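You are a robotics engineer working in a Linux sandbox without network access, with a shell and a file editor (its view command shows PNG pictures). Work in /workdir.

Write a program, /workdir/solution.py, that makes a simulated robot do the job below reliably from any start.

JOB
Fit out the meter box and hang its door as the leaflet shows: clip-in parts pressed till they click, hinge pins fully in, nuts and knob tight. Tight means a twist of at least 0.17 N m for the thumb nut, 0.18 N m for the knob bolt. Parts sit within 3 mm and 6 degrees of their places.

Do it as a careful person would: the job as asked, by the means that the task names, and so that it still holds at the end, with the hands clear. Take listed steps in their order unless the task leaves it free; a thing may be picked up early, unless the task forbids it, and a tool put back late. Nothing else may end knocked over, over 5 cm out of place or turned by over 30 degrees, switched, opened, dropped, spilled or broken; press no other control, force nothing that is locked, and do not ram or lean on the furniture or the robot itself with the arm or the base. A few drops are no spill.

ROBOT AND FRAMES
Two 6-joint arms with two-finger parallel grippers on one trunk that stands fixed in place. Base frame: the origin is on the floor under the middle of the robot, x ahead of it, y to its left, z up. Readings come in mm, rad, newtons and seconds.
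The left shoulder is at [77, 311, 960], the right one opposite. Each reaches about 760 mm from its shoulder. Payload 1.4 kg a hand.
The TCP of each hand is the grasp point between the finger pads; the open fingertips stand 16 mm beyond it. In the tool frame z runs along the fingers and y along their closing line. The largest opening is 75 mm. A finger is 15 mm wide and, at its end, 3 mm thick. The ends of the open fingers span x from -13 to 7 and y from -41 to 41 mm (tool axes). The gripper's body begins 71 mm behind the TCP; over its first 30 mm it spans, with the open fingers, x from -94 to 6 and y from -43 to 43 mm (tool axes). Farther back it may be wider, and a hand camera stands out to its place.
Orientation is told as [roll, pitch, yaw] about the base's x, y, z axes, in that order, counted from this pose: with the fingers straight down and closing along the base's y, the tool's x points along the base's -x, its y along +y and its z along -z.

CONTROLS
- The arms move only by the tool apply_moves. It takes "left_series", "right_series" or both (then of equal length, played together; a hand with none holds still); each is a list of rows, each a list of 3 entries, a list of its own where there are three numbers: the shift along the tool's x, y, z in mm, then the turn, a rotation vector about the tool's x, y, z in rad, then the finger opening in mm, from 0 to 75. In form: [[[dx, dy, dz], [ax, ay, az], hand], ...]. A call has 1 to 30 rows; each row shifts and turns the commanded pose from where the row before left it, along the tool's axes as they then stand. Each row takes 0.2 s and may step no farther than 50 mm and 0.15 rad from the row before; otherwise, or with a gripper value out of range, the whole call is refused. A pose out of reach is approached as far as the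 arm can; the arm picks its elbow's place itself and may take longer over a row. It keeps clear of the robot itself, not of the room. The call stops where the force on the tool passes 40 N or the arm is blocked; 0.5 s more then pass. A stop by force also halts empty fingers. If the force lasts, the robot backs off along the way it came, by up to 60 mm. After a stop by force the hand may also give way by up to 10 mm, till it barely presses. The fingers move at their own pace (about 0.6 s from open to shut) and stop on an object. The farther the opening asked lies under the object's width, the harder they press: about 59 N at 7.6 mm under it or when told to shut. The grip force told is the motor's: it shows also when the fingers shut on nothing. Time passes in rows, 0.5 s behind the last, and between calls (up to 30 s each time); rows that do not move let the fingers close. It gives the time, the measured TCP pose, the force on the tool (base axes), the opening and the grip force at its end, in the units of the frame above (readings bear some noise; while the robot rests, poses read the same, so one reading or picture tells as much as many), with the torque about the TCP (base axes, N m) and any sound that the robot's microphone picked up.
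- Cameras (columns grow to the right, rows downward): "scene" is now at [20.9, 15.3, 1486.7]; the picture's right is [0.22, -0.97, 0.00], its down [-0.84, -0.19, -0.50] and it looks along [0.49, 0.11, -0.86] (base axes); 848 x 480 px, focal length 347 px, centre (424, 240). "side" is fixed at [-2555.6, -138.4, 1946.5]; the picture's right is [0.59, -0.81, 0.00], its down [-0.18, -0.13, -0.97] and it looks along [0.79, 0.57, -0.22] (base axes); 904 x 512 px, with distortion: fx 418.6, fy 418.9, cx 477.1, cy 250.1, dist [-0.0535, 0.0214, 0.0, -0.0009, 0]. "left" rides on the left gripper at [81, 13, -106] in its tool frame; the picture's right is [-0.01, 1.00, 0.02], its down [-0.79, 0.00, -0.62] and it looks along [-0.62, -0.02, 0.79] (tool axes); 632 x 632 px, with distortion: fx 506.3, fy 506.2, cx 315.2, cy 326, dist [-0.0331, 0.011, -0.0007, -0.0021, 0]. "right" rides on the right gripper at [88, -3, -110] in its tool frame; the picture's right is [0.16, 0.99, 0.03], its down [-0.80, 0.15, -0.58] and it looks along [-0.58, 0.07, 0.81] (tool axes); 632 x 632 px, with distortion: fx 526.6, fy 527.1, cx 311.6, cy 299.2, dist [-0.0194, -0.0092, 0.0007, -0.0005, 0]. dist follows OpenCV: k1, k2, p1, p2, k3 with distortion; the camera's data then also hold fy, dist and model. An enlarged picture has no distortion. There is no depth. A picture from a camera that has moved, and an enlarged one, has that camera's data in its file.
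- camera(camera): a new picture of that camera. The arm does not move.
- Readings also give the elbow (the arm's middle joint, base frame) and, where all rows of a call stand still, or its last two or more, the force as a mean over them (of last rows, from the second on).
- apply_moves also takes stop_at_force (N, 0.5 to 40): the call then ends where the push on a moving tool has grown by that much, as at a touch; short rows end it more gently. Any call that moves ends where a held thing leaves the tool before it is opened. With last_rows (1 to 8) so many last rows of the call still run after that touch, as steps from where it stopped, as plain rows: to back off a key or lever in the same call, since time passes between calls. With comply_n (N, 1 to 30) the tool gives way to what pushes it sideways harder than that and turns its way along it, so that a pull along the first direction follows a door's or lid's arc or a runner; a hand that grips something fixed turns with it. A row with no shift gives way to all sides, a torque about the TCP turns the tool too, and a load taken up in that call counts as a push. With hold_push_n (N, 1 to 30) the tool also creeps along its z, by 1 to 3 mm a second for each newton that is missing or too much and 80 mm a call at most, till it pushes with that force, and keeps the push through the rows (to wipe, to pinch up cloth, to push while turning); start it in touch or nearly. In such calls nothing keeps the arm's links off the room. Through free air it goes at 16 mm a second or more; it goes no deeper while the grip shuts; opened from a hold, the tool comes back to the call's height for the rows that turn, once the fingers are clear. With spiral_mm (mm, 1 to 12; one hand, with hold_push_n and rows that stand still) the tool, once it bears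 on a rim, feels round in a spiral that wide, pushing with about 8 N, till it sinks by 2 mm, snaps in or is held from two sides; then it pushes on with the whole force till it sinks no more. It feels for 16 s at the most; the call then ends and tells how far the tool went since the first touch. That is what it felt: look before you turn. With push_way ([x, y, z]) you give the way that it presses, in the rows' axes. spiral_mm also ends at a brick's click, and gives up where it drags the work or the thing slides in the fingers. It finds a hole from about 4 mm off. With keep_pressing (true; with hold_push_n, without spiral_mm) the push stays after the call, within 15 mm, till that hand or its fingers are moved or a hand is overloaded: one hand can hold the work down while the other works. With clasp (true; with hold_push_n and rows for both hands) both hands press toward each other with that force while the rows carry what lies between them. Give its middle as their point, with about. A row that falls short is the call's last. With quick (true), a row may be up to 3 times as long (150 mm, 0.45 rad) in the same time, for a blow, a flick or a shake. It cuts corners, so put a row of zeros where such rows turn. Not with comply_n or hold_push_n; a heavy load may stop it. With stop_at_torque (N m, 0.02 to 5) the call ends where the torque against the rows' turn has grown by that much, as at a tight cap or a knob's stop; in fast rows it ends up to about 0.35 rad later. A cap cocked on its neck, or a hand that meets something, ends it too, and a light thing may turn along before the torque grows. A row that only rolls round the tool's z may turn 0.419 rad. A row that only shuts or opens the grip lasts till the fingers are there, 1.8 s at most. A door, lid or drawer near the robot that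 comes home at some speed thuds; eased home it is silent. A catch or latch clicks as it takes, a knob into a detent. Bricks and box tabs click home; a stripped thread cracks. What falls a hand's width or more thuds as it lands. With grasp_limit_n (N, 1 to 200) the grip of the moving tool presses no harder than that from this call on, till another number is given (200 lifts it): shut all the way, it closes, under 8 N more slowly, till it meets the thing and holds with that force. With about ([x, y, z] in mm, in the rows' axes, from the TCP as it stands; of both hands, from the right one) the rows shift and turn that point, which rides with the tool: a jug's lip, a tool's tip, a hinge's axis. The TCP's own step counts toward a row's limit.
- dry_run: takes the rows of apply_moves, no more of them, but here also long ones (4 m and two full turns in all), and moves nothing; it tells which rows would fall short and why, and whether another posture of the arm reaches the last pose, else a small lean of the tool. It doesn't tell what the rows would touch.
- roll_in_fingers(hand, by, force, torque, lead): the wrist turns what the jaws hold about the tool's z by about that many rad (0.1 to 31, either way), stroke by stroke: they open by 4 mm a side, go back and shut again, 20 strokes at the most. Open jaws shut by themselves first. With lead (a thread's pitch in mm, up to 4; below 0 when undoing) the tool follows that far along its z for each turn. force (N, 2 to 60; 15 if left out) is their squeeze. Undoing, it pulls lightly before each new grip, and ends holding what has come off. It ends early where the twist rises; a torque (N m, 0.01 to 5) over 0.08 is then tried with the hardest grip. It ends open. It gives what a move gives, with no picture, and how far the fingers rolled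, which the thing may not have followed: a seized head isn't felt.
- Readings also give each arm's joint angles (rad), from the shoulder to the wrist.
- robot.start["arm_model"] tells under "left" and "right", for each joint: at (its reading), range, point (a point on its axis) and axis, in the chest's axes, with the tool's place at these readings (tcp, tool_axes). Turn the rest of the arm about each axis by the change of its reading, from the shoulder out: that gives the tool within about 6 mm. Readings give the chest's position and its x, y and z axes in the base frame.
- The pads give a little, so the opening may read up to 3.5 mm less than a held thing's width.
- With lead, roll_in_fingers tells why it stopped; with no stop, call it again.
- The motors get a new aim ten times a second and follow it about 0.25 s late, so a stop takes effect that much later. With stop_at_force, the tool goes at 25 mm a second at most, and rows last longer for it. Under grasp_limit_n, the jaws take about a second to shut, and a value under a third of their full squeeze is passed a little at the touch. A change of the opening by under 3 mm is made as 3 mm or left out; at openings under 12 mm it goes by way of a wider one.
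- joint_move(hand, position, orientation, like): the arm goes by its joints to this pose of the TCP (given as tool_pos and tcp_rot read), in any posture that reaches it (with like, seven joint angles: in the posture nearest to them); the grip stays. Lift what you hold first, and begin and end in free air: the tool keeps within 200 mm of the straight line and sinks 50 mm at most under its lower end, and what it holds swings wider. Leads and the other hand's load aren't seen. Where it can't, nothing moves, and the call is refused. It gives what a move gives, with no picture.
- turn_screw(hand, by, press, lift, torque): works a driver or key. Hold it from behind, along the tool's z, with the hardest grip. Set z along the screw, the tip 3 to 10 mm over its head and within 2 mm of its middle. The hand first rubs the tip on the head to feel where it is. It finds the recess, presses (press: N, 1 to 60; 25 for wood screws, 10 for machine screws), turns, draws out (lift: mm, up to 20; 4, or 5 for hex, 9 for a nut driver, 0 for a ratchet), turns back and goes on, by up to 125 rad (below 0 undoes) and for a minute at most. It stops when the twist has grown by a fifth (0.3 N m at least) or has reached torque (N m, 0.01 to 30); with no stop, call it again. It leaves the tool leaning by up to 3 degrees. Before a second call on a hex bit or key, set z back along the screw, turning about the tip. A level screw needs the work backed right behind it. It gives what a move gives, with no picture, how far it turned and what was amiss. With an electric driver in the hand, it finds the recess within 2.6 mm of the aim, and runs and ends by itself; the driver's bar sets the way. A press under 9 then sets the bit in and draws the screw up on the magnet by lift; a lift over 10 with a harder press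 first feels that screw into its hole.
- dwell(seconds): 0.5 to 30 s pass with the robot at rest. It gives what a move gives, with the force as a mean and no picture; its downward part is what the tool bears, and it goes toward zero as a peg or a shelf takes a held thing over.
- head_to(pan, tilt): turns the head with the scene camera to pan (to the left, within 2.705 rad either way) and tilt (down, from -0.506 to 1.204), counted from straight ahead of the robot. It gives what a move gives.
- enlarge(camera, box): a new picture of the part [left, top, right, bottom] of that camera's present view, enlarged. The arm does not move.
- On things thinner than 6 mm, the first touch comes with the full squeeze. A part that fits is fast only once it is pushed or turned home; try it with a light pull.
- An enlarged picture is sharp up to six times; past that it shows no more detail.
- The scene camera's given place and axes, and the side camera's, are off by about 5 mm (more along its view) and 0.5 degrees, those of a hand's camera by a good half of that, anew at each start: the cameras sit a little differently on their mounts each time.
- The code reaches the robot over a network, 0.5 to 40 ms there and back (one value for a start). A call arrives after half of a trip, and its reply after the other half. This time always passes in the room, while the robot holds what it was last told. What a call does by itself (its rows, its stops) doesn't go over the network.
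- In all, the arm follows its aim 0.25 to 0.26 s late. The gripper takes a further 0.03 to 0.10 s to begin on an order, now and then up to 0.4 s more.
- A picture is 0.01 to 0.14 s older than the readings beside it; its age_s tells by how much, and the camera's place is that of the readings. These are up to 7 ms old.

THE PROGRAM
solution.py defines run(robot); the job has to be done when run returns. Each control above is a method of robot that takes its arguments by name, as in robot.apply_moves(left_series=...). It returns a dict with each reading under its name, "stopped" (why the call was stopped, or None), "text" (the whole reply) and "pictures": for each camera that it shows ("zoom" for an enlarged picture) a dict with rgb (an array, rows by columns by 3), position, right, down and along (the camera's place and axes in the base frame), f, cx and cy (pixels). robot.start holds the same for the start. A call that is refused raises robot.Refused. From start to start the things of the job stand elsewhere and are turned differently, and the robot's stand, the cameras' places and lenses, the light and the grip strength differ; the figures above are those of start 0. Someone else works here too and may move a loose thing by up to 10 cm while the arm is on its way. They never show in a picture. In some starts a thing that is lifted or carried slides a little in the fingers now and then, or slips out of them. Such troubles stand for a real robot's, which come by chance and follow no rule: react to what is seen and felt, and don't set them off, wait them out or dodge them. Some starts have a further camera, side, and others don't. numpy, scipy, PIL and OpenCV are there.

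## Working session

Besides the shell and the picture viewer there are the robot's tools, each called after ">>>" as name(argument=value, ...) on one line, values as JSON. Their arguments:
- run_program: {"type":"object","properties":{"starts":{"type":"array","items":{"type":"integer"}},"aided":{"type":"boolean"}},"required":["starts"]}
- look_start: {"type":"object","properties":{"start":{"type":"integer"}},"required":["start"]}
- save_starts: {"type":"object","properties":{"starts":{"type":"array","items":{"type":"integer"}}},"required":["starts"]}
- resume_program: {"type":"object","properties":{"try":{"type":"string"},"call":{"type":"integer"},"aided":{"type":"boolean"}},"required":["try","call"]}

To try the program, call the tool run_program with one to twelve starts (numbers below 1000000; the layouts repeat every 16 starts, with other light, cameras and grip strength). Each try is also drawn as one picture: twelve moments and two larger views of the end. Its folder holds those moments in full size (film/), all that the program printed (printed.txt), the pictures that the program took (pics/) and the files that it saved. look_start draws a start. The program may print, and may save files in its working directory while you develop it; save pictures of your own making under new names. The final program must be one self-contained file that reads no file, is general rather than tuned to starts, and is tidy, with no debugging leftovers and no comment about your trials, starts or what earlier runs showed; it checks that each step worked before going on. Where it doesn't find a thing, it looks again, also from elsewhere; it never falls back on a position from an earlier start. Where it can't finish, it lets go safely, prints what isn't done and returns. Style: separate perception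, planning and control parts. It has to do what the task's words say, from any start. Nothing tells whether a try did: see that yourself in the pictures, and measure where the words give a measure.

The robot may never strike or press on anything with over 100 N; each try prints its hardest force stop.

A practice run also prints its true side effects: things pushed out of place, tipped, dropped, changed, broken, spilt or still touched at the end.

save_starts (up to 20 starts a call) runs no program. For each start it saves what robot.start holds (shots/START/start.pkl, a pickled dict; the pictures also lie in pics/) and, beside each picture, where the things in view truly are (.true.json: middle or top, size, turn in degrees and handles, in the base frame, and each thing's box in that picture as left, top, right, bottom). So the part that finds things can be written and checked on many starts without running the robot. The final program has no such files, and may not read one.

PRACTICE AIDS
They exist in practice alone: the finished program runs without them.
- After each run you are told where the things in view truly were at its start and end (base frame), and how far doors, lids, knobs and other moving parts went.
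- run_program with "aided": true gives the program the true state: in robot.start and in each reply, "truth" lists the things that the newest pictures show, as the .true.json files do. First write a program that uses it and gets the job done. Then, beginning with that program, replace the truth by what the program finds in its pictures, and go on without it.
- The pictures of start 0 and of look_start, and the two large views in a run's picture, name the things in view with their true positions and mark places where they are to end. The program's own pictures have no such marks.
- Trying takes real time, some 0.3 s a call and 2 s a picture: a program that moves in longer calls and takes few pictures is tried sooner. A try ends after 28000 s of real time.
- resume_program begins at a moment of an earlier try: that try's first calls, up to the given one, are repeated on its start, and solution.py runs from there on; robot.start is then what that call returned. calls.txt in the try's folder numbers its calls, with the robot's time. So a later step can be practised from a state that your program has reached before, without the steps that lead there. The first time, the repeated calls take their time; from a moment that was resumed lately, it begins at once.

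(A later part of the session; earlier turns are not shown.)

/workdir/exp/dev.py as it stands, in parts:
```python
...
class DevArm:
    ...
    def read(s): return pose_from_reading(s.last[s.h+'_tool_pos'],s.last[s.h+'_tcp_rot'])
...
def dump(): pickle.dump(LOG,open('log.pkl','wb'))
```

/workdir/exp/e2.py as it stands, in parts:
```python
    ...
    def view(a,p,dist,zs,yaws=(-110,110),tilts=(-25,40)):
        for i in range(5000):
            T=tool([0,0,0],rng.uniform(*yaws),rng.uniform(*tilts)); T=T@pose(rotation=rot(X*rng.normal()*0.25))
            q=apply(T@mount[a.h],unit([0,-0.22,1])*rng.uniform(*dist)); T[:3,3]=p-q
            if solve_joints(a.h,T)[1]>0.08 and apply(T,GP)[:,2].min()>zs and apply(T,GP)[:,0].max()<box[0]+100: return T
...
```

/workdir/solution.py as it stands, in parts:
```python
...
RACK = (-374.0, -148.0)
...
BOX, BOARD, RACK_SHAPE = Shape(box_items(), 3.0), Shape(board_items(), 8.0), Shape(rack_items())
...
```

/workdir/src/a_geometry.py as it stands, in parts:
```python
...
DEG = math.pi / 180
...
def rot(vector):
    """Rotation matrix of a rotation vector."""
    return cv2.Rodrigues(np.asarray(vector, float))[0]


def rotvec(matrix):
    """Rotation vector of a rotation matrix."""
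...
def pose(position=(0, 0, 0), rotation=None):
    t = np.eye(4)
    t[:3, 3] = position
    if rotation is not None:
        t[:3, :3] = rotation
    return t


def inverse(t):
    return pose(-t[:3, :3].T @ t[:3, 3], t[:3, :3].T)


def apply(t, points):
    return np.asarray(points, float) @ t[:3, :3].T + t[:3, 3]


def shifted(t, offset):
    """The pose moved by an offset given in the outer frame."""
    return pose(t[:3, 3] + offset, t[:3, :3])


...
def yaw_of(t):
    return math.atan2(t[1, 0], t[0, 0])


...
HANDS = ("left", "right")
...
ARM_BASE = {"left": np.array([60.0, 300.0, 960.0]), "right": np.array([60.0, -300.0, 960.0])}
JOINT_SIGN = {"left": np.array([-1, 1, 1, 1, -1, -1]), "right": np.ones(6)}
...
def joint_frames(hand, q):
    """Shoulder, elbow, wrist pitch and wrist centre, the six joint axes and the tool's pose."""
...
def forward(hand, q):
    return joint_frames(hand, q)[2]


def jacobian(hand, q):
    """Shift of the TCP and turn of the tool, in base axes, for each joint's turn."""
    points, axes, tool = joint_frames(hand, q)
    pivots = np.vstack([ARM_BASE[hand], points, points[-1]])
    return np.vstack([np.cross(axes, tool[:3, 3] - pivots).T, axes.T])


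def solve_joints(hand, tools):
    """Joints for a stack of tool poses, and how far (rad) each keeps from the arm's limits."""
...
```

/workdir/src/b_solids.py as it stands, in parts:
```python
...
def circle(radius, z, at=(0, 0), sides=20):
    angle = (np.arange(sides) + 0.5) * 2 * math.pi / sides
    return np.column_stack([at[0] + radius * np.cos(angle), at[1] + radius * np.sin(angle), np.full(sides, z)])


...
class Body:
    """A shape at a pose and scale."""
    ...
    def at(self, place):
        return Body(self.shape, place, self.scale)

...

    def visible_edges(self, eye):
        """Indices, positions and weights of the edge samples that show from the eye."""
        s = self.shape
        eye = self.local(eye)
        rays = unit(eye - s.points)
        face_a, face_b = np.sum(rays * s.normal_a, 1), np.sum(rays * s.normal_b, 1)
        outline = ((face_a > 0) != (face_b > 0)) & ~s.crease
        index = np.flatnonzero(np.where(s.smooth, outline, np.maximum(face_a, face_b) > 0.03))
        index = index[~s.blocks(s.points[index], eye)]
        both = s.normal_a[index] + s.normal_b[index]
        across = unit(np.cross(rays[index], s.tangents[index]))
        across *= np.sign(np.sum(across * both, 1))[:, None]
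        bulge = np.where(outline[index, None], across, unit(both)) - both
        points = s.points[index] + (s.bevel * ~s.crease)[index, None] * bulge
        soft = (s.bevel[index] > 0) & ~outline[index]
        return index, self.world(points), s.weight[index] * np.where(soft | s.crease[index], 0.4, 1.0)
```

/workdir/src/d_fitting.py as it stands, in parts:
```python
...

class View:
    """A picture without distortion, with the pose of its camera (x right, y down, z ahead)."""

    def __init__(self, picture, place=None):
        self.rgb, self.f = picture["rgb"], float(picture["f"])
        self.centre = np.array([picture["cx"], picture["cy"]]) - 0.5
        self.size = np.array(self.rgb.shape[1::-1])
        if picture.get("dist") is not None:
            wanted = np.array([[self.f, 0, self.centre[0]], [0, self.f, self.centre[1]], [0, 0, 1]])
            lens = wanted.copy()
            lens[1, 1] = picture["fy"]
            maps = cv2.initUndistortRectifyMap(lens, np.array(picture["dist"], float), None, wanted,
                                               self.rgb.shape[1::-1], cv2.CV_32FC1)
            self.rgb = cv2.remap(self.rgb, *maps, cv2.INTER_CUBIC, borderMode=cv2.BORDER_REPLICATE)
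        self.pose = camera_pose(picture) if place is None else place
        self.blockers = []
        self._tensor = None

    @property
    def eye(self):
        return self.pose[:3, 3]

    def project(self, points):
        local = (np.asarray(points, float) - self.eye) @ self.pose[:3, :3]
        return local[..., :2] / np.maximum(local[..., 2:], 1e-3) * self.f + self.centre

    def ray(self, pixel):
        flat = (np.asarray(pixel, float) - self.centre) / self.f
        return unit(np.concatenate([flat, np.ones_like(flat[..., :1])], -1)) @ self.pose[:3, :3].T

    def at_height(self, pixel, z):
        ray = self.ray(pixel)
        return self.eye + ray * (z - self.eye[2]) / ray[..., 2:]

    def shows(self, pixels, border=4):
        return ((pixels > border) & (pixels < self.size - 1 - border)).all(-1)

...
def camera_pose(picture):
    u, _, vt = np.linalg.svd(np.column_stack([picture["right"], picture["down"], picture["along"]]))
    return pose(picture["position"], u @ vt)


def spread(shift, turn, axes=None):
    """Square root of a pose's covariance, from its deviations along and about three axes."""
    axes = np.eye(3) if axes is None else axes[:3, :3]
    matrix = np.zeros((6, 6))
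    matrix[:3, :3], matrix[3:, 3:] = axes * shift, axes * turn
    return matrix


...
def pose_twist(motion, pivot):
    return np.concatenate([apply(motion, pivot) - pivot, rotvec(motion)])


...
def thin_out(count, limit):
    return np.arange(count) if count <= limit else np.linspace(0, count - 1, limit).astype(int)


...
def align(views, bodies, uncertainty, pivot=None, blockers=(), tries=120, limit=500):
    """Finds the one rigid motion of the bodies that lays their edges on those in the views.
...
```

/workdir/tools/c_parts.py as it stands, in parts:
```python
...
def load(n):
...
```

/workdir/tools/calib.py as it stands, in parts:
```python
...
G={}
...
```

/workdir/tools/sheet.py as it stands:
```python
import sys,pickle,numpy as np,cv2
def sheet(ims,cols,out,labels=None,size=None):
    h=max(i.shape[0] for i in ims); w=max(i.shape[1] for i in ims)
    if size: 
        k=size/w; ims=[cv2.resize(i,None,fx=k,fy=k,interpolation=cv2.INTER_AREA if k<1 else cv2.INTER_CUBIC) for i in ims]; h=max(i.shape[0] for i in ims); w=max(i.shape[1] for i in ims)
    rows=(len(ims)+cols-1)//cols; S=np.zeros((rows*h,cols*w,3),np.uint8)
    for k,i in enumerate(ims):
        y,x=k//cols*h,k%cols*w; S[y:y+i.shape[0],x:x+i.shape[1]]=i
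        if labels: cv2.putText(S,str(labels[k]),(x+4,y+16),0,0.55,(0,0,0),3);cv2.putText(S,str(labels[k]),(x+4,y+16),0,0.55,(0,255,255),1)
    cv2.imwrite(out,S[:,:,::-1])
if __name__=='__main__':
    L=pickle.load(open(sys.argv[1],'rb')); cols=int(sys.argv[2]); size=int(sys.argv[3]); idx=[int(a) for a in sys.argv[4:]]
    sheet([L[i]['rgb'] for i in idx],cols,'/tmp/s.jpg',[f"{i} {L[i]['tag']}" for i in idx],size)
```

```bash
cd /workdir && export OMP_NUM_THREADS=1
cat > tools/a_fric.py <<'E'
from calib import *
KP=np.array([80,80,80,10,10,10.])
def tau(h,q,m=(1.2,1.0,.45,.9)):
    P,A,T=joint_frames(h,q); piv=np.vstack([ARM_BASE[h],P,P[-1]]); cs=[(P[0]+P[1])/2,(P[1]+P[2])/2,(P[2]+P[3])/2,apply(T,[-35,0,-95])]; t=np.zeros(6)
    for c,mm,k in zip(cs,m,(2,3,4,6)): t[:k]+=np.cross(A[:k],c-piv[:k])[:,2]*mm*9.81e-3
    return t
for n in range(4):
  L=pickle.load(open(f'/workdir/runs/011_start{n}/log.pkl','rb'))
  for h in HANDS:
    R=[r for r in L if r.get('h')==h and r['tag'] in('big','small','same')]
    qc=np.array([solve_joints(h,r['cmd'])[0] for r in R]); q=np.array([solve_joints(h,r['read'])[0] for r in R]); tag=np.array([r['tag'] for r in R]); g=np.array([tau(h,x) for x in q])
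    dt=np.diff([r['clock'] for r in R],prepend=0)
    lag=(qc-q)/DEG; dq=np.diff(q,axis=0,prepend=q[:1])/DEG; o=f'{n} {h[0]}'
    for j in range(6):
        m=(np.abs(dq[:,j])>0.6)&(tag=='small'); s=np.sign(dq[m,j]); G=g[m,j]; A=np.column_stack([s,np.ones(len(s))]+([s*(np.abs(G)-np.abs(G).mean()),G-G.mean()] if j in(1,2,3) else []))
        c=np.linalg.lstsq(A,lag[m,j],rcond=None)[0]; o+=f' |J{j+1} '+' '.join(f'{x:.2f}' for x in c)+f' ±{(lag[m,j]-A@c).std():.2f}'
    print(o)
    if n==0:
        print('g',g.mean(0),g.std(0),'same',dq[tag=='same'].std(0)); 
        if h=='left':
          for i in range(11,34): print(tag[i],round(dt[i],1),np.diff(qc,axis=0)[i-1]/DEG,dq[i],lag[i])
E
cd tools; python a_fric.py
```

```text
0 l |J1 0.23 0.04 ±0.24 |J2 0.77 -0.03 0.08 0.02 ±0.30 |J3 0.47 -0.10 -0.20 0.10 ±0.39 |J4 0.32 -0.11 0.10 0.03 ±0.31 |J5 0.38 0.04 ±0.17 |J6 0.37 0.07 ±0.24
g [ 0.   -7.51 -4.81 -0.36 -0.   -0.  ] [0.   1.94 0.24 0.24 0.1  0.  ] same [0.02 0.04 0.05 0.03 0.03 0.03]
big 3.2 [ -3.58  12.41 -20.38 -11.78 -40.7  -77.32] [ -2.94  10.83 -19.43 -11.23 -39.72 -77.28] [-0.3   1.06 -1.   -0.   -0.49 -0.3 ]
small 1.1 [-1.97 -1.52 -2.33  2.48  2.45  1.44] [-2.02 -0.03 -3.04  2.57  1.8   0.89] [-0.25 -0.43 -0.28 -0.1   0.15  0.25]
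small 1.3 [ 3.45  3.37  0.08 -0.07 -4.03  0.49] [ 2.95  2.1   0.1  -0.29 -3.62  0.31] [ 0.25  0.84 -0.31  0.12 -0.25  0.42]
small 1.1 [ 0.25 -4.27  0.97 -0.26  2.85 -4.12] [ 0.49 -1.93  0.29  0.01  2.55 -3.29] [ 0.01 -1.5   0.37 -0.15  0.05 -0.41]
small 1.3 [-3.57  4.02  2.97 -0.36 -3.73  0.24] [-3.56  1.26  3.48 -0.52 -3.47 -0.1 ] [-0.    1.26 -0.14  0.02 -0.22 -0.07]
small 1.4 [ 3.07 -3.29 -3.29 -3.77  0.51  4.21] [ 2.95 -1.4  -2.38 -3.65  0.23  3.63] [ 0.11 -0.63 -1.05 -0.11  0.07  0.52]
small 1.3 [-3.04  4.13 -0.84  0.27  0.   -4.25] [-3.04  2.15 -1.39  0.11 -0.08 -3.51] [ 0.11  1.35 -0.5   0.05  0.15 -0.22]
small 1.1 [-0.09 -0.88  4.73 -0.06  4.23  0.73] [ 0.05 -0.03  4.75 -0.03  4.13  0.23] [-0.03  0.51 -0.52  0.02  0.25  0.28]
same 0.7 [0. 0. 0. 0. 0. 0.] [ 0.   -0.   -0.02  0.02  0.    0.  ] [-0.03  0.51 -0.51  0.    0.25  0.28]
same 0.7 [0. 0. 0. 0. 0. 0.] [0. 0. 0. 0. 0. 0.] [-0.03  0.51 -0.51  0.    0.25  0.28]
same 0.8 [0. 0. 0. 0. 0. 0.] [0. 0. 0. 0. 0. 0.] [-0.03  0.51 -0.51  0.    0.25  0.28]
big 2.1 [ -5.68 -34.51  43.88  -2.57  18.06  36.8 ] [ -5.57 -33.1   43.11  -2.56  18.03  36.67] [-0.14 -0.9   0.26 -0.01  0.29  0.4 ]
small 0.7 [ 1.51 -2.02  2.49  1.64  1.48  2.35] [ 0.98 -2.29  2.47  1.02  1.16  2.15] [ 0.39 -0.63  0.29  0.61  0.61  0.6 ]
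small 0.7 [-3.44  4.64 -4.82 -0.09 -0.05 -0.26] [-2.84  3.58 -4.3   0.23  0.14 -0.09] [-0.21  0.44 -0.23  0.3   0.41  0.43]
small 0.7 [ 0.02 -0.28  4.3  -3.05  0.48 -3.99] [-0.39 -0.1   3.2  -2.12  0.25 -3.41] [ 0.2   0.26  0.87 -0.63  0.65 -0.15]
small 0.7 [ 0.9  -5.    0.5   3.48 -3.56  3.39] [ 0.99 -3.96  0.57  2.75 -2.24  3.  ] [ 0.12 -0.79  0.79  0.09 -0.67  0.24]
small 0.7 [-0.6   5.6  -1.13 -3.86  3.83 -0.01] [-0.35  4.24 -0.   -2.97  2.79 -0.11] [-0.13  0.57 -0.34 -0.8   0.36  0.33]
small 0.9 [ 2.69 -5.04  1.    0.03  0.21  0.74] [ 1.64 -3.83  0.29 -0.39 -0.03  0.1 ] [ 0.92 -0.64  0.37 -0.37  0.61  0.96]
small 0.9 [-0.02  4.9  -4.38 -0.03 -0.94 -4.3 ] [ 0.24  3.3  -3.01 -0.23 -0.53 -3.49] [ 0.66  0.96 -1.   -0.18  0.2   0.15]
same 0.7 [0. 0. 0. 0. 0. 0.] [ 0.01  0.18 -0.01 -0.04  0.03  0.13] [ 0.64  0.78 -0.99 -0.14  0.17  0.02]
same 0.7 [0. 0. 0. 0. 0. 0.] [0. 0. 0. 0. 0. 0.] [ 0.64  0.78 -0.99 -0.14  0.17  0.02]
same 0.7 [0. 0. 0. 0. 0. 0.] [0. 0. 0. 0. 0. 0.] [ 0.64  0.78 -0.99 -0.14  0.17  0.02]
big 1.7 [ 11.02 -11.11  15.57  -7.32 -10.11 -16.65] [ 11.62  -9.57  14.    -6.95  -9.43 -16.16] [ 0.04 -0.76  0.58 -0.51 -0.51 -0.47]
0 r |J1 0.29 0.06 ±0.19 |J2 0.80 -0.18 0.09 0.02 ±0.41 |J3 0.27 -0.05 -0.10 0.90 ±0.72 |J4 0.27 0.02 0.14 -0.31 ±0.41 |J5 0.46 0.04 ±0.17 |J6 0.36 -0.00 ±0.19
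g [ 0.   -8.37 -4.76 -0.29 -0.01 -0.  ] [0.   2.02 0.27 0.24 0.09 0.  ] same [0.03 0.02 0.03 0.03 0.04 0.03]
1 l |J1 0.21 0.03 ±0.11 |J2 0.83 -0.11 0.09 0.02 ±0.18 |J3 0.45 -0.03 -0.31 -0.07 ±0.30 |J4 0.42 -0.16 -0.10 -0.09 ±0.24 |J5 0.42 0.01 ±0.15 |J6 0.42 0.04 ±0.14
1 r |J1 0.22 0.05 ±0.11 |J2 0.81 -0.14 0.08 0.01 ±0.25 |J3 0.50 -0.17 -0.10 0.03 ±0.41 |J4 0.33 0.06 0.06 0.01 ±0.28 |J5 0.33 0.02 ±0.15 |J6 0.36 -0.01 ±0.15
2 l |J1 0.26 0.01 ±0.12 |J2 0.82 -0.02 0.10 0.04 ±0.20 |J3 0.52 -0.05 0.03 0.17 ±0.25 |J4 0.41 -0.15 -0.18 -0.15 ±0.24 |J5 0.37 -0.00 ±0.15 |J6 0.34 0.03 ±0.15
2 r |J1 0.29 0.08 ±0.11 |J2 0.86 -0.13 0.10 -0.00 ±0.21 |J3 0.34 -0.25 -0.23 0.36 ±0.35 |J4 0.37 0.14 0.06 -0.13 ±0.26 |J5 0.42 0.07 ±0.16 |J6 0.38 0.03 ±0.14
3 l |J1 0.21 0.02 ±0.12 |J2 0.73 -0.07 0.08 0.04 ±0.24 |J3 0.53 -0.00 -0.02 0.33 ±0.43 |J4 0.33 -0.25 -0.10 -0.39 ±0.27 |J5 0.37 0.06 ±0.18 |J6 0.37 0.03 ±0.16
3 r |J1 0.20 0.05 ±0.14 |J2 0.83 -0.10 0.09 0.00 ±0.31 |J3 0.45 -0.29 -0.04 0.26 ±0.43 |J4 0.37 0.10 0.03 -0.23 ±0.29 |J5 0.34 0.07 ±0.16 |J6 0.36 -0.00 ±0.17
```

```bash
cd /workdir/tools && export OMP_NUM_THREADS=1 && cat > /tmp/p.py <<'E'
from calib import *
L=pickle.load(open('/workdir/data/e3.pkl','rb'))
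im=np.full((900,1500,3),255,np.uint8)
for c,h in enumerate(HANDS):
    R=[r for r in L if r.get('h')==h and r['tag']=='ramp']
    qc=np.array([solve_joints(h,r['cmd'])[0] for r in R])/DEG; q=np.array([solve_joints(h,r['read'])[0] for r in R])/DEG
    for j in range(6):
        for a,col in ((qc[:,j]-qc[0,j],(0,0,0)),(q[:,j]-qc[0,j],(0,0,255))):
            P=np.column_stack([10+c*750+np.arange(len(a))*9,75+j*150-a*28]).astype(np.int32); cv2.polylines(im,[P],False,col,1,cv2.LINE_AA)
            for p in P: cv2.circle(im,tuple(map(int,p)),2,col,-1)
cv2.imwrite('/tmp/s.png',im)
E
PYTHONPATH=. python /tmp/p.py
```

```text
Traceback (most recent call last):
  File "/tmp/p.py", line 1, in <module>
    from calib import *
  File "/workdir/tools/calib.py", line 5, in <module>
    for f in sorted(glob.glob('/workdir/src/*.py')): exec(compile(open(f).read(),f,'exec'),G)
                                                     ~~~~^^^^^^^^^^^^^^^^^^^^^^^^^^^^^^^^^^^^
  File "/workdir/src/a_geometry.py", line 5, in <module>
    import cv2
ModuleNotFoundError: No module named 'cv2'
```

View /tmp/s.png

```text
The path /tmp/s.png does not exist. Please provide a valid path.
```

```bash
cd /workdir/tools && export OMP_NUM_THREADS=1 && cp /tmp/p.py p.py && python p.py
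```

```text
(no output)
```

View /tmp/s.png

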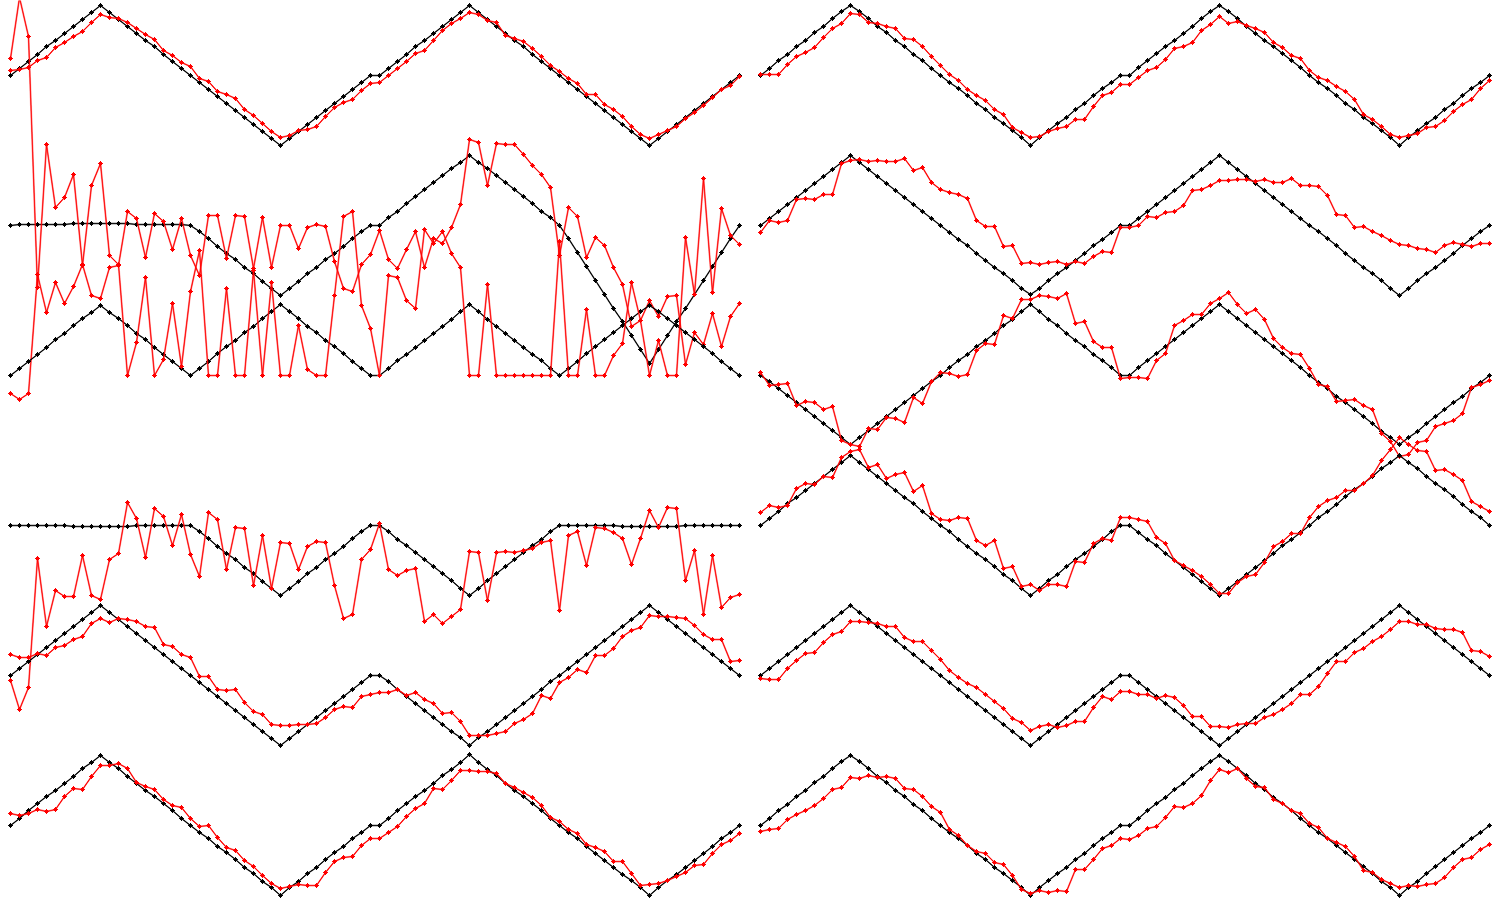

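```bash
cd /workdir/tools && export OMP_NUM_THREADS=1 && cat > p.py <<'E'
from calib import *
L=pickle.load(open('/workdir/data/e3.pkl','rb'))
im=np.full((900,1500,3),255,np.uint8)
h='right'
R=[r for r in L if r.get('h')==h and r['tag']=='ramp']
qc=np.array([solve_joints(h,r['cmd'])[0] for r in R])/DEG; q=np.array([np.delete(r['q'],2)*JOINT_SIGN[h] for r in R])/DEG
pc=np.array([np.r_[r['cmd'][:3,3]/10,rotvec(r['cmd'][:3,:3]@R[0]['cmd'][:3,:3].T)/DEG] for r in R]); p=np.array([np.r_[r['read'][:3,3]/10,rotvec(r['read'][:3,:3]@R[0]['cmd'][:3,:3].T)/DEG] for r in R])
for c,(A,B) in enumerate(((qc,q),(pc,p))):
    for j in range(6):
        for a,col in ((A[:,j]-A[0,j],(0,0,0)),(B[:,j]-A[0,j],(0,0,255))):
            P=np.column_stack([10+c*750+np.arange(len(a))*9,75+j*150-a*28]).astype(np.int32); cv2.polylines(im,[P],False,col,1,cv2.LINE_AA)
cv2.imwrite('/tmp/s.png',cv2.resize(im,None,fx=.8,fy=.8,interpolation=cv2.INTER_AREA))
e=np.array([pose_twist(r['read']@inverse(forward(h,x*DEG)),r['read'][:3,3]) for r,x in zip(R,q)]); print(e.mean(0)*[1,1,1,57,57,57],e.std(0)*[1,1,1,57,57,57]); print(R[3]['q'],R[3]['text'])
E
python p.py
```

```text
[-65.99 148.75 169.82  81.27  37.45  -1.21] [1.89 3.8  3.78 0.91 1.89 1.78]
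[0.44, 0.768, 0.0, 1.161, 1.223, 1.574, 0.087] clock: 227.4
left_tool_pos: [192.4, 472.9, 1000.2]
left_tcp_rot: [0.009, 0.0, 0.525]
left_wrist_force: [1.6, -0.1, 1.3]
left_wrist_torque: [0.03, 0.03, 0.04]
left_gripper_width: 0.0
left_grip_force: 42.6
left_joint angles: [-0.846, -0.051, 0.0, 1.796, 1.395, 1.58, -0.321]
left_elbow: [64.0, 304.9, 1224.0]
right_tool_pos: [427.6, -123.7, 880.5]
right_tcp_rot: [-0.005, 0.009, 0.352]
right_wrist_force: [-1.6, -0.8, -0.1]
right_wrist_torque: [0.04, -0.01, 0.03]
right_gripper_width: 0.0
right_grip_force: 38.4
right_joint angles: [0.44, 0.768, 0.0, 1.161, 1.223, 1.574, 0.087]
right_elbow: [243.9, -213.0, 1149.8]
right joints allow a turn about the tool's z of: [1.92, -2.094]
chest position: [0.1, -0.1, 959.9]
chest axes: [[1.0, 0.0, 0.0], [0.0, 1.0, 0.0], [0.0, 0.0, 1.0]]
head pan, tilt: [0.225, 1.044]
```

View /tmp/s.png

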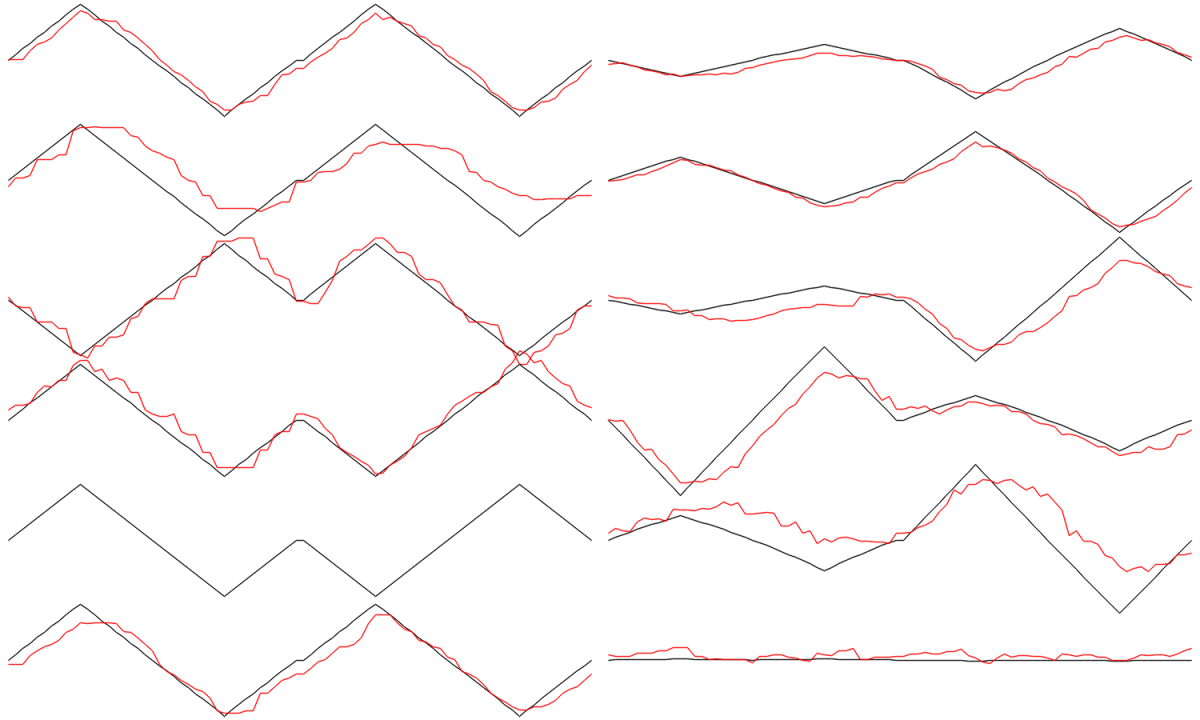

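```bash
cd /workdir/tools && export OMP_NUM_THREADS=1 && cat > p.py <<'E'
from calib import *
def rq(r):
    q=np.delete(r['q'],2); q[4]-=math.pi/2; return q*JOINT_SIGN[r['h']]
for n in (1,2):
  L=pickle.load(open(f'/workdir/runs/011_start{n}/log.pkl','rb'))
  for h in HANDS:
    R=[r for r in L if r.get('h')==h]
    d=np.array([solve_joints(h,r['read'])[0]-rq(r) for r in R])/DEG; print(h,d.mean(0),d.std(0))
    e=np.array([pose_twist(r['read']@inverse(forward(h,rq(r))),r['read'][:3,3]) for r in R]); print(e.mean(0)*[1,1,1,57,57,57],e.std(0)*[1,1,1,57,57,57])
    qc=np.array([solve_joints(h,r['cmd'])[0] for r in R]); q=np.array([rq(r) for r in R]); dq=np.diff(q,axis=0,prepend=q[:1]); tag=np.array([r['tag'] for r in R])
    D=np.array([.24,.82,.5,.38,.38,.38])*DEG
    for t in('big','small'):
        m=(tag==t)&(np.abs(dq)>.15*DEG).all(1); e=np.array([jacobian(h,a)@(c-a-D*np.sign(x)) for a,c,x in zip(q[m],qc[m],dq[m])]); print(' ',t,m.sum(),e.mean(0)*[1,1,1,57,57,57],e.std(0)*[1,1,1,57,57,57])
V0=pickle.load(open('/workdir/data/views5.pkl','rb'))
for h in HANDS:
    P=[p for p in V0 if p['cam']==h and not p['zoom']]
    for name,f in (('pose',lambda a:a['read']),('joints',lambda a:forward(h,rq(dict(h=h,q=a['last'][h+'_joint angles']))))):
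        M=[inverse(f(p['arms'][h]))@camera_pose(p) for p in P]; e=np.array([np.r_[m[:3,3],rotvec(m[:3,:3]@M[0][:3,:3].T)/DEG] for m in M]); print(h,name,e.std(0))
print({k:v for k,v in P[0].items() if k not in('rgb','arms','truth')})
E
python p.py
```

```text
left [ 0.    0.01 -0.01  0.01 -0.01 -0.01] [0.04 0.05 0.07 0.07 0.06 0.06]
[ 0.02  0.01 -0.03  0.    0.01  0.01] [0.23 0.26 0.29 0.05 0.07 0.06]
  big 13 [ 0.94  0.11  0.25 -0.08 -0.16  0.04] [0.57 0.52 0.94 0.11 0.23 0.17]
  small 34 [ 0.91 -0.14  1.1  -0.01 -0.29 -0.06] [1.16 0.78 1.96 0.15 0.37 0.15]
right [-0.    0.01 -0.02  0.01 -0.    0.  ] [0.04 0.06 0.09 0.07 0.05 0.06]
[ 0.03 -0.   -0.01  0.    0.   -0.  ] [0.26 0.29 0.3  0.05 0.07 0.06]
  big 13 [-0.12  0.27  0.93 -0.03 -0.03 -0.02] [1.   0.53 1.08 0.14 0.26 0.14]
  small 32 [ 0.57  0.22  1.94 -0.02 -0.28  0.07] [1.35 0.9  2.68 0.15 0.43 0.16]
left [-0.    0.    0.   -0.01  0.01  0.  ] [0.04 0.05 0.07 0.07 0.05 0.05]
[ 0.01 -0.04 -0.04 -0.01 -0.   -0.01] [0.27 0.29 0.28 0.04 0.06 0.05]
  big 13 [ 0.91  0.04  0.17 -0.04 -0.1  -0.02] [0.68 0.54 0.85 0.1  0.21 0.14]
  small 43 [ 0.85 -0.05  0.32 -0.03 -0.19 -0.02] [1.4  0.75 2.12 0.16 0.38 0.17]
right [-0.    0.   -0.    0.    0.    0.01] [0.04 0.06 0.09 0.08 0.05 0.06]
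[ 0.   -0.02  0.   -0.    0.   -0.01] [0.24 0.3  0.3  0.05 0.07 0.06]
  big 13 [-0.01  0.31  1.22 -0.09 -0.09  0.07] [0.65 0.51 0.96 0.14 0.21 0.15]
  small 36 [ 0.58  0.47  2.54 -0.04 -0.3   0.08] [1.37 0.87 2.41 0.15 0.4  0.15]
left pose [0.16 0.18 0.15 0.04 0.04 0.03]
left joints [0.27 0.21 0.24 0.05 0.04 0.05]
right pose [0.16 0.15 0.18 0.04 0.05 0.03]
right joints [0.28 0.25 0.3  0.05 0.05 0.04]
{'position': array([ 426. , -104. ,  989.3]), 'right': array([-0.77,  0.62, -0.15]), 'down': array([0.12, 0.38, 0.92]), 'along': array([ 0.62,  0.69, -0.37]), 'f': 527.7, 'cx': 323.9, 'cy': 321.1, 'fy': 529.0, 'dist': array([-0.04,  0.01, -0.  , -0.  ,  0.  ]), 'model': 'radial', 'age_s': 0.083, 'cam': 'right', 'tag': 'box', 'zoom': False}
```

```bash
cd /workdir/tools && export OMP_NUM_THREADS=1
cat > p.py <<'E'
from calib import *
ims=[cv2.imread(f'/workdir/data/scene{n}.jpg')[:,:,::-1] for n in range(16)]
sheet(ims,2,'/tmp/s.jpg',list(range(16)),900)
for n in range(16):
    L=pickle.load(open(f'/workdir/data/scene{n}.pkl','rb')); T={}
    for p in L:
        for t in p['truth'] or []: T[t['name'],tuple(np.round(np.array(t['centre'])/8))]=t
    print(n,len(T),[(t['name'].split()[-1][:4],int(t['tilt'])) for t in T.values() if t['tilt']>3 and 'pin' not in t['name'] and not (t['name'] in('fuse carrier','main switch') and abs(t['tilt']-90)<2)])
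print([ (t['name'],t['size']) for t in T.values() if t['name'][:4] in('knob','sigh','mete','hing')], [(p['rgb'].shape,p['f']) for p in L])
E
python p.py
```

```text
0 16 []
1 16 []
2 16 [('grom', 43), ('grom', 90)]
3 16 []
4 16 [('grom', 44), ('grom', 90)]
5 16 [('grom', 46), ('nut', 55)]
6 16 [('nut', 90)]
7 16 [('carr', 61), ('cove', 25)]
8 16 [('grom', 48)]
9 16 [('nut', 180)]
10 16 [('grom', 180), ('nut', 90), ('carr', 79)]
11 16 [('grom', 90)]
12 16 []
13 16 []
14 16 []
15 16 []
[('hinge pin', [11.0, 11.0, 61.0]), ('hinge pin', [11.0, 11.0, 61.0])] [((480, 848, 3), 311.8), ((480, 848, 3), 1681.6), ((480, 848, 3), 1681.6), ((480, 848, 3), 1673.4), ((480, 848, 3), 1681.6), ((480, 848, 3), 1681.6), ((480, 848, 3), 1673.4)]
```

View /tmp/s.jpg

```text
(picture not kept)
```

```bash
cd /workdir && export OMP_NUM_THREADS=1 && python - <<'E'
import re
s=open('src/d_fitting.py').read()
s=s.replace('''        self.blockers = []
        self._tensor = None
''','''        self.blockers = []
''')
s=s.replace('''    @property
    def tensor(self):
        """Products of the colour gradient's components, relative to the brightness round about."""
        if self._tensor is None:
            image = cv2.GaussianBlur(self.rgb.astype(np.float32), (0, 0), 0.7)
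            gx, gy = cv2.Sobel(image, -1, 1, 0, scale=0.125), cv2.Sobel(image, -1, 0, 1, scale=0.125)
            total = np.ones((1, 3))
            light = (cv2.blur(cv2.transform(image, total / 3), (25, 25)) + 30) ** 2
            self._tensor = cv2.merge([cv2.transform(p, total) / light for p in (gx * gx, gx * gy, gy * gy)])
        return self._tensor
''','''    def reduced(self, factor):
        size = self.size // factor
        rgb = cv2.resize(self.rgb[:size[1] * factor, :size[0] * factor], size.tolist(), interpolation=cv2.INTER_AREA)
        cx, cy = (self.centre + 0.5) / factor
        return View({"rgb": rgb, "f": self.f / factor, "cx": cx, "cy": cy}, self.pose)

    @functools.cached_property
    def tensor(self):
        """Products of the colour gradient's components, relative to the brightness round about."""
        image = cv2.GaussianBlur(self.rgb.astype(np.float32), (0, 0), 0.7)
        gx, gy = cv2.Sobel(image, -1, 1, 0, scale=0.125), cv2.Sobel(image, -1, 0, 1, scale=0.125)
        total = np.ones((1, 3))
        light = (cv2.blur(cv2.transform(image, total / 3), (25, 25)) + 30) ** 2
        return cv2.merge([cv2.transform(p, total) / light for p in (gx * gx, gx * gy, gy * gy)])

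    @functools.cached_property
    def edge_maps(self):
        """For each of a few directions: how good an edge of that direction lies close to each pixel."""
        maps = []
        for angle in np.arange(DIRECTIONS) * math.pi / DIRECTIONS:
            c, s = math.cos(angle), math.sin(angle)
            across = cv2.transform(self.tensor, 5 * np.array([[c * c, 2 * c * s, s * s]]) - [4, 0, 4])
            strength = np.maximum(np.sqrt(np.maximum(across, 0)) - 0.01, 0)
            maps.append(cv2.GaussianBlur(cv2.dilate(strength / (strength + 0.04), None), (0, 0), 0.8))
        return np.array(maps) - 0.5 * np.mean(maps, 0)
''')
s=s.replace('''class View:''','''DIRECTIONS = 8


class View:''',1)
s=s.replace('''def spread(''','''def stitch(pictures):
    """Joins enlarged pictures of one camera into one."""
    f = min(p["f"] for p in pictures)
    centres = [np.array([p["cx"], p["cy"]]) for p in pictures]
    low = np.min([-c * f / p["f"] for p, c in zip(pictures, centres)], 0)
    high = np.max([(p["rgb"].shape[1::-1] - c) * f / p["f"] for p, c in zip(pictures, centres)], 0)
    width, height = np.rint(high - low).astype(int).tolist()
    canvas = np.zeros((height, width, 3), np.uint8)
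    for picture, centre in zip(pictures, centres):
        k = f / picture["f"]
        matrix = np.column_stack([k * np.eye(2), k * (-1.5 - centre) - low - 0.5])
        padded = cv2.copyMakeBorder(picture["rgb"], 2, 2, 2, 2, cv2.BORDER_REPLICATE)
        cv2.warpAffine(padded, matrix, (width, height), canvas, borderMode=cv2.BORDER_TRANSPARENT)
    return {**pictures[0], "rgb": canvas, "f": f, "cx": -low[0], "cy": -low[1]}


def spread(''',1)
s+='''

def slide(view, body, reach):
    """Slides a body level, by up to `reach` pixels, to where its edges agree best: the score and the body."""
    index, points, weights = body.visible_edges(view.eye, 160)
    pixels = view.project(points)
    along = view.project(points + 0.1 * body.shape.tangents[index] @ body.pose[:3, :3].T) - pixels
    direction = np.rint(np.arctan2(along[:, 0], -along[:, 1]) * DIRECTIONS / math.pi).astype(int) % DIRECTIONS
    inside = view.shows(pixels, reach)
    column, row = np.rint(pixels[inside] - reach).astype(int).T
    windows = np.lib.stride_tricks.sliding_window_view(view.edge_maps, (2 * reach + 1,) * 2, (1, 2))
    scores = np.tensordot(weights[inside].astype(np.float32), windows[direction[inside], row, column], 1)
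    shift = np.array(np.unravel_index(scores.argmax(), scores.shape))[::-1] - reach
    middle = view.at_height(view.project(body.middle) + shift, body.middle[2])
    return float(scores.max() / weights.sum()), body.at(shifted(body.pose, middle - body.middle))
'''
open('src/d_fitting.py','w').write(s)
s=open('src/b_solids.py').read()
s=s.replace("def visible_edges(self, eye):","def visible_edges(self, eye, limit=math.inf):")
s=s.replace("        index = index[~s.blocks","        index = index[thin_out(len(index), limit)]\n        index = index[~s.blocks")
open('src/b_solids.py','w').write(s)
E
cat > tools/d_box.py <<'E'
from calib import *
import time
out={}
for n in range(16):
    L=pickle.load(open(f'/workdir/data/scene{n}.pkl','rb')); t0=time.time(); v=View(L[0])
    H=[slide(v,Body(BOX,pose([x,y,755],rot(Z*(a-90)*DEG)),.96),14) for x in (530,610,690) for y in range(-160,241,80) for a in(-10,-5,0,5,10)]
    H.sort(key=lambda h:-h[0]); b=H[0][1]; t1=time.time()
    m=View(stitch(L[1:])); o=f'{n} {H[0][0]:.2f} {H[8][0]:.2f} t{t1-t0:.1f}'
    for vv,sp,shapes in((v,spread([10,10,20],[.015,.015,.05]),[BOX]),(m.reduced(2),spread(6,.015),[BOX,BOARD,RACK_SHAPE]),(m,spread(2,.004),[BOX,BOARD,RACK_SHAPE])):
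        f=align([vv],[Body(s,b.pose,b.scale) for s in shapes],sp,limit=1200); b=b.at(f.motion@b.pose); o+=f' {f.score:.2f} {b.pose[:3,3]}'
    e=[]
    for s in (BOX,BOARD,RACK_SHAPE):
        f=align([m],[Body(s,b.pose,b.scale)],spread([2,2,0],[0,0,.005])); e+=[f.score,*f.twist[:2]]
    print(o,b.pose[2,:2]/DEG,np.array(e),round(time.time()-t1,1))
    # express camera in a world in which the box is level and true to scale
    tr=L[0]['truth']; s=max([t['size'] for t in tr if t['name']=='case door'][0])/271.3; R=rot(Z*yaw_of(b.pose))
    T=pose(np.mean([t['centre'] for t in tr if t['name']=='hinge pin'],0)-R@[*RACK,22]*s,R); rel=inverse(b.pose)@m.pose; rel[:3,3]*=s/b.scale
    out[n]=(T,s,T@rel)
pickle.dump(out,open('/workdir/data/jigs2.pkl','wb'))
E
cd tools; python d_box.py
```

```text
0 0.50 0.36 t0.2 0.51 [570.13  77.18 761.1 ] 0.51 [568.97  77.43 762.  ] 0.55 [569.29  78.03 761.01] [-0.09  0.08] [ 0.67 -0.18  0.02  0.52  0.16 -1.53  0.44  0.26  2.24] 0.4
1 0.51 0.39 t0.1 0.51 [623.67 -95.5  741.32] 0.54 [623.85 -95.04 742.48] 0.53 [623.89 -94.71 742.84] [-0.1  -0.33] [ 0.57  0.06 -0.06  0.63 -0.13 -0.03  0.42  0.38  2.6 ] 0.3
2 0.50 0.41 t0.1 0.53 [559.   111.31 758.48] 0.52 [555.41 111.11 763.47] 0.53 [555.19 111.42 764.26] [-0.06 -0.35] [ 0.61 -0.16  0.06  0.56  0.15 -0.44  0.44  0.3   1.89] 0.3
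3 0.50 0.40 t0.1 0.48 [659.91 115.61 755.94] 0.52 [659.5  116.31 755.88] 0.54 [659.81 117.38 755.68] [ 0.36 -0.05] [ 0.59  0.17  0.05  0.59 -0.33 -1.48  0.46  0.    0.21] 0.3
4 0.52 0.44 t0.1 0.48 [625.1  -34.02 768.96] 0.51 [617.56 -32.88 777.82] 0.51 [617.11 -32.58 778.52] [ 0.33 -0.32] [ 0.59  0.11 -0.07  0.53 -0.2  -0.09  0.39  0.06  2.88] 0.3
5 0.56 0.40 t0.1 0.52 [619.59 110.38 775.73] 0.53 [614.38 109.07 781.4 ] 0.54 [614.58 109.03 781.5 ] [0.36 0.06] [ 0.62  0.1   0.06  0.61 -0.18 -0.19  0.42 -0.08  2.12] 0.3
6 0.50 0.40 t0.1 0.50 [671.51  45.16 744.95] 0.51 [671.44  45.84 743.44] 0.52 [671.77  46.17 742.87] [ 0.01 -0.05] [ 0.58  0.25  0.13  0.47 -0.55 -0.3   0.43  0.1   2.56] 0.3
7 0.53 0.38 t0.1 0.52 [612.24 -21.35 738.02] 0.53 [612.78 -21.18 736.83] 0.56 [612.75 -20.86 736.61] [0.39 0.14] [ 0.62 -0.07  0.05  0.59  0.03 -0.23  0.42  0.33  2.5 ] 0.3
8 0.48 0.39 t0.1 0.51 [587.59 115.42 774.58] 0.52 [584.56 115.08 777.24] 0.53 [584.4  115.76 777.44] [0.37 0.22] [ 0.63 -0.12 -0.08  0.47  0.11 -2.66  0.43  0.09  0.52] 0.3
9 0.48 0.39 t0.1 0.43 [553.03 147.98 762.05] 0.45 [560.08 146.7  752.47] 0.45 [562.11 146.91 749.86] [ 0.53 -0.18] [ 0.53 -0.06  0.81  0.45  1.97 -0.32  0.41  0.11 -0.34] 0.3
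10 0.54 0.39 t0.1 0.47 [677.49  78.16 733.84] 0.54 [680.2   79.44 729.02] 0.51 [681.6   79.14 727.27] [-0.47 -0.17] [ 0.57  0.26  0.14  0.53 -0.16 -0.19  0.41 -0.12  2.07] 0.3
11 0.52 0.40 t0.1 0.51 [589.86 180.92 768.82] 0.56 [590.4  180.99 767.12] 0.56 [590.94 181.25 766.32] [0.14 0.11] [ 0.64  0.01  0.02  0.59  0.01 -0.36  0.45 -0.04  1.29] 0.3
12 0.49 0.36 t0.1 0.49 [614.06 179.9  752.13] 0.50 [615.58 180.65 747.6 ] 0.53 [615.82 181.3  747.11] [ 0.54 -0.52] [ 0.6   0.02  0.03  0.47 -0.03 -1.02  0.43  0.09  0.26] 0.3
13 0.52 0.37 t0.1 0.49 [641.5  140.33 767.67] 0.51 [643.04 141.15 764.79] 0.56 [643.4  141.35 764.14] [0.32 0.27] [ 0.6   0.02  0.06  0.55 -0.13 -0.61  0.46  0.09  0.54] 0.3
14 0.47 0.39 t0.1 0.47 [667.97 -44.06 772.56] 0.38 [664.8  -43.21 776.19] 0.30 [664.34 -43.05 776.92] [0.15 1.7 ] [ 0.35  0.37 -0.26  0.33  3.57 -0.3   0.24 -0.1   1.03] 0.3
15 0.47 0.37 t0.1 0.42 [604.92  61.24 761.6 ] 0.30 [604.08  61.4  765.  ] 0.23 [603.64  62.02 765.74] [-0.31  1.73] [ 0.29  0.14  0.1   0.4  -6.96  1.43  0.16 -4.59  0.04] 0.3
```

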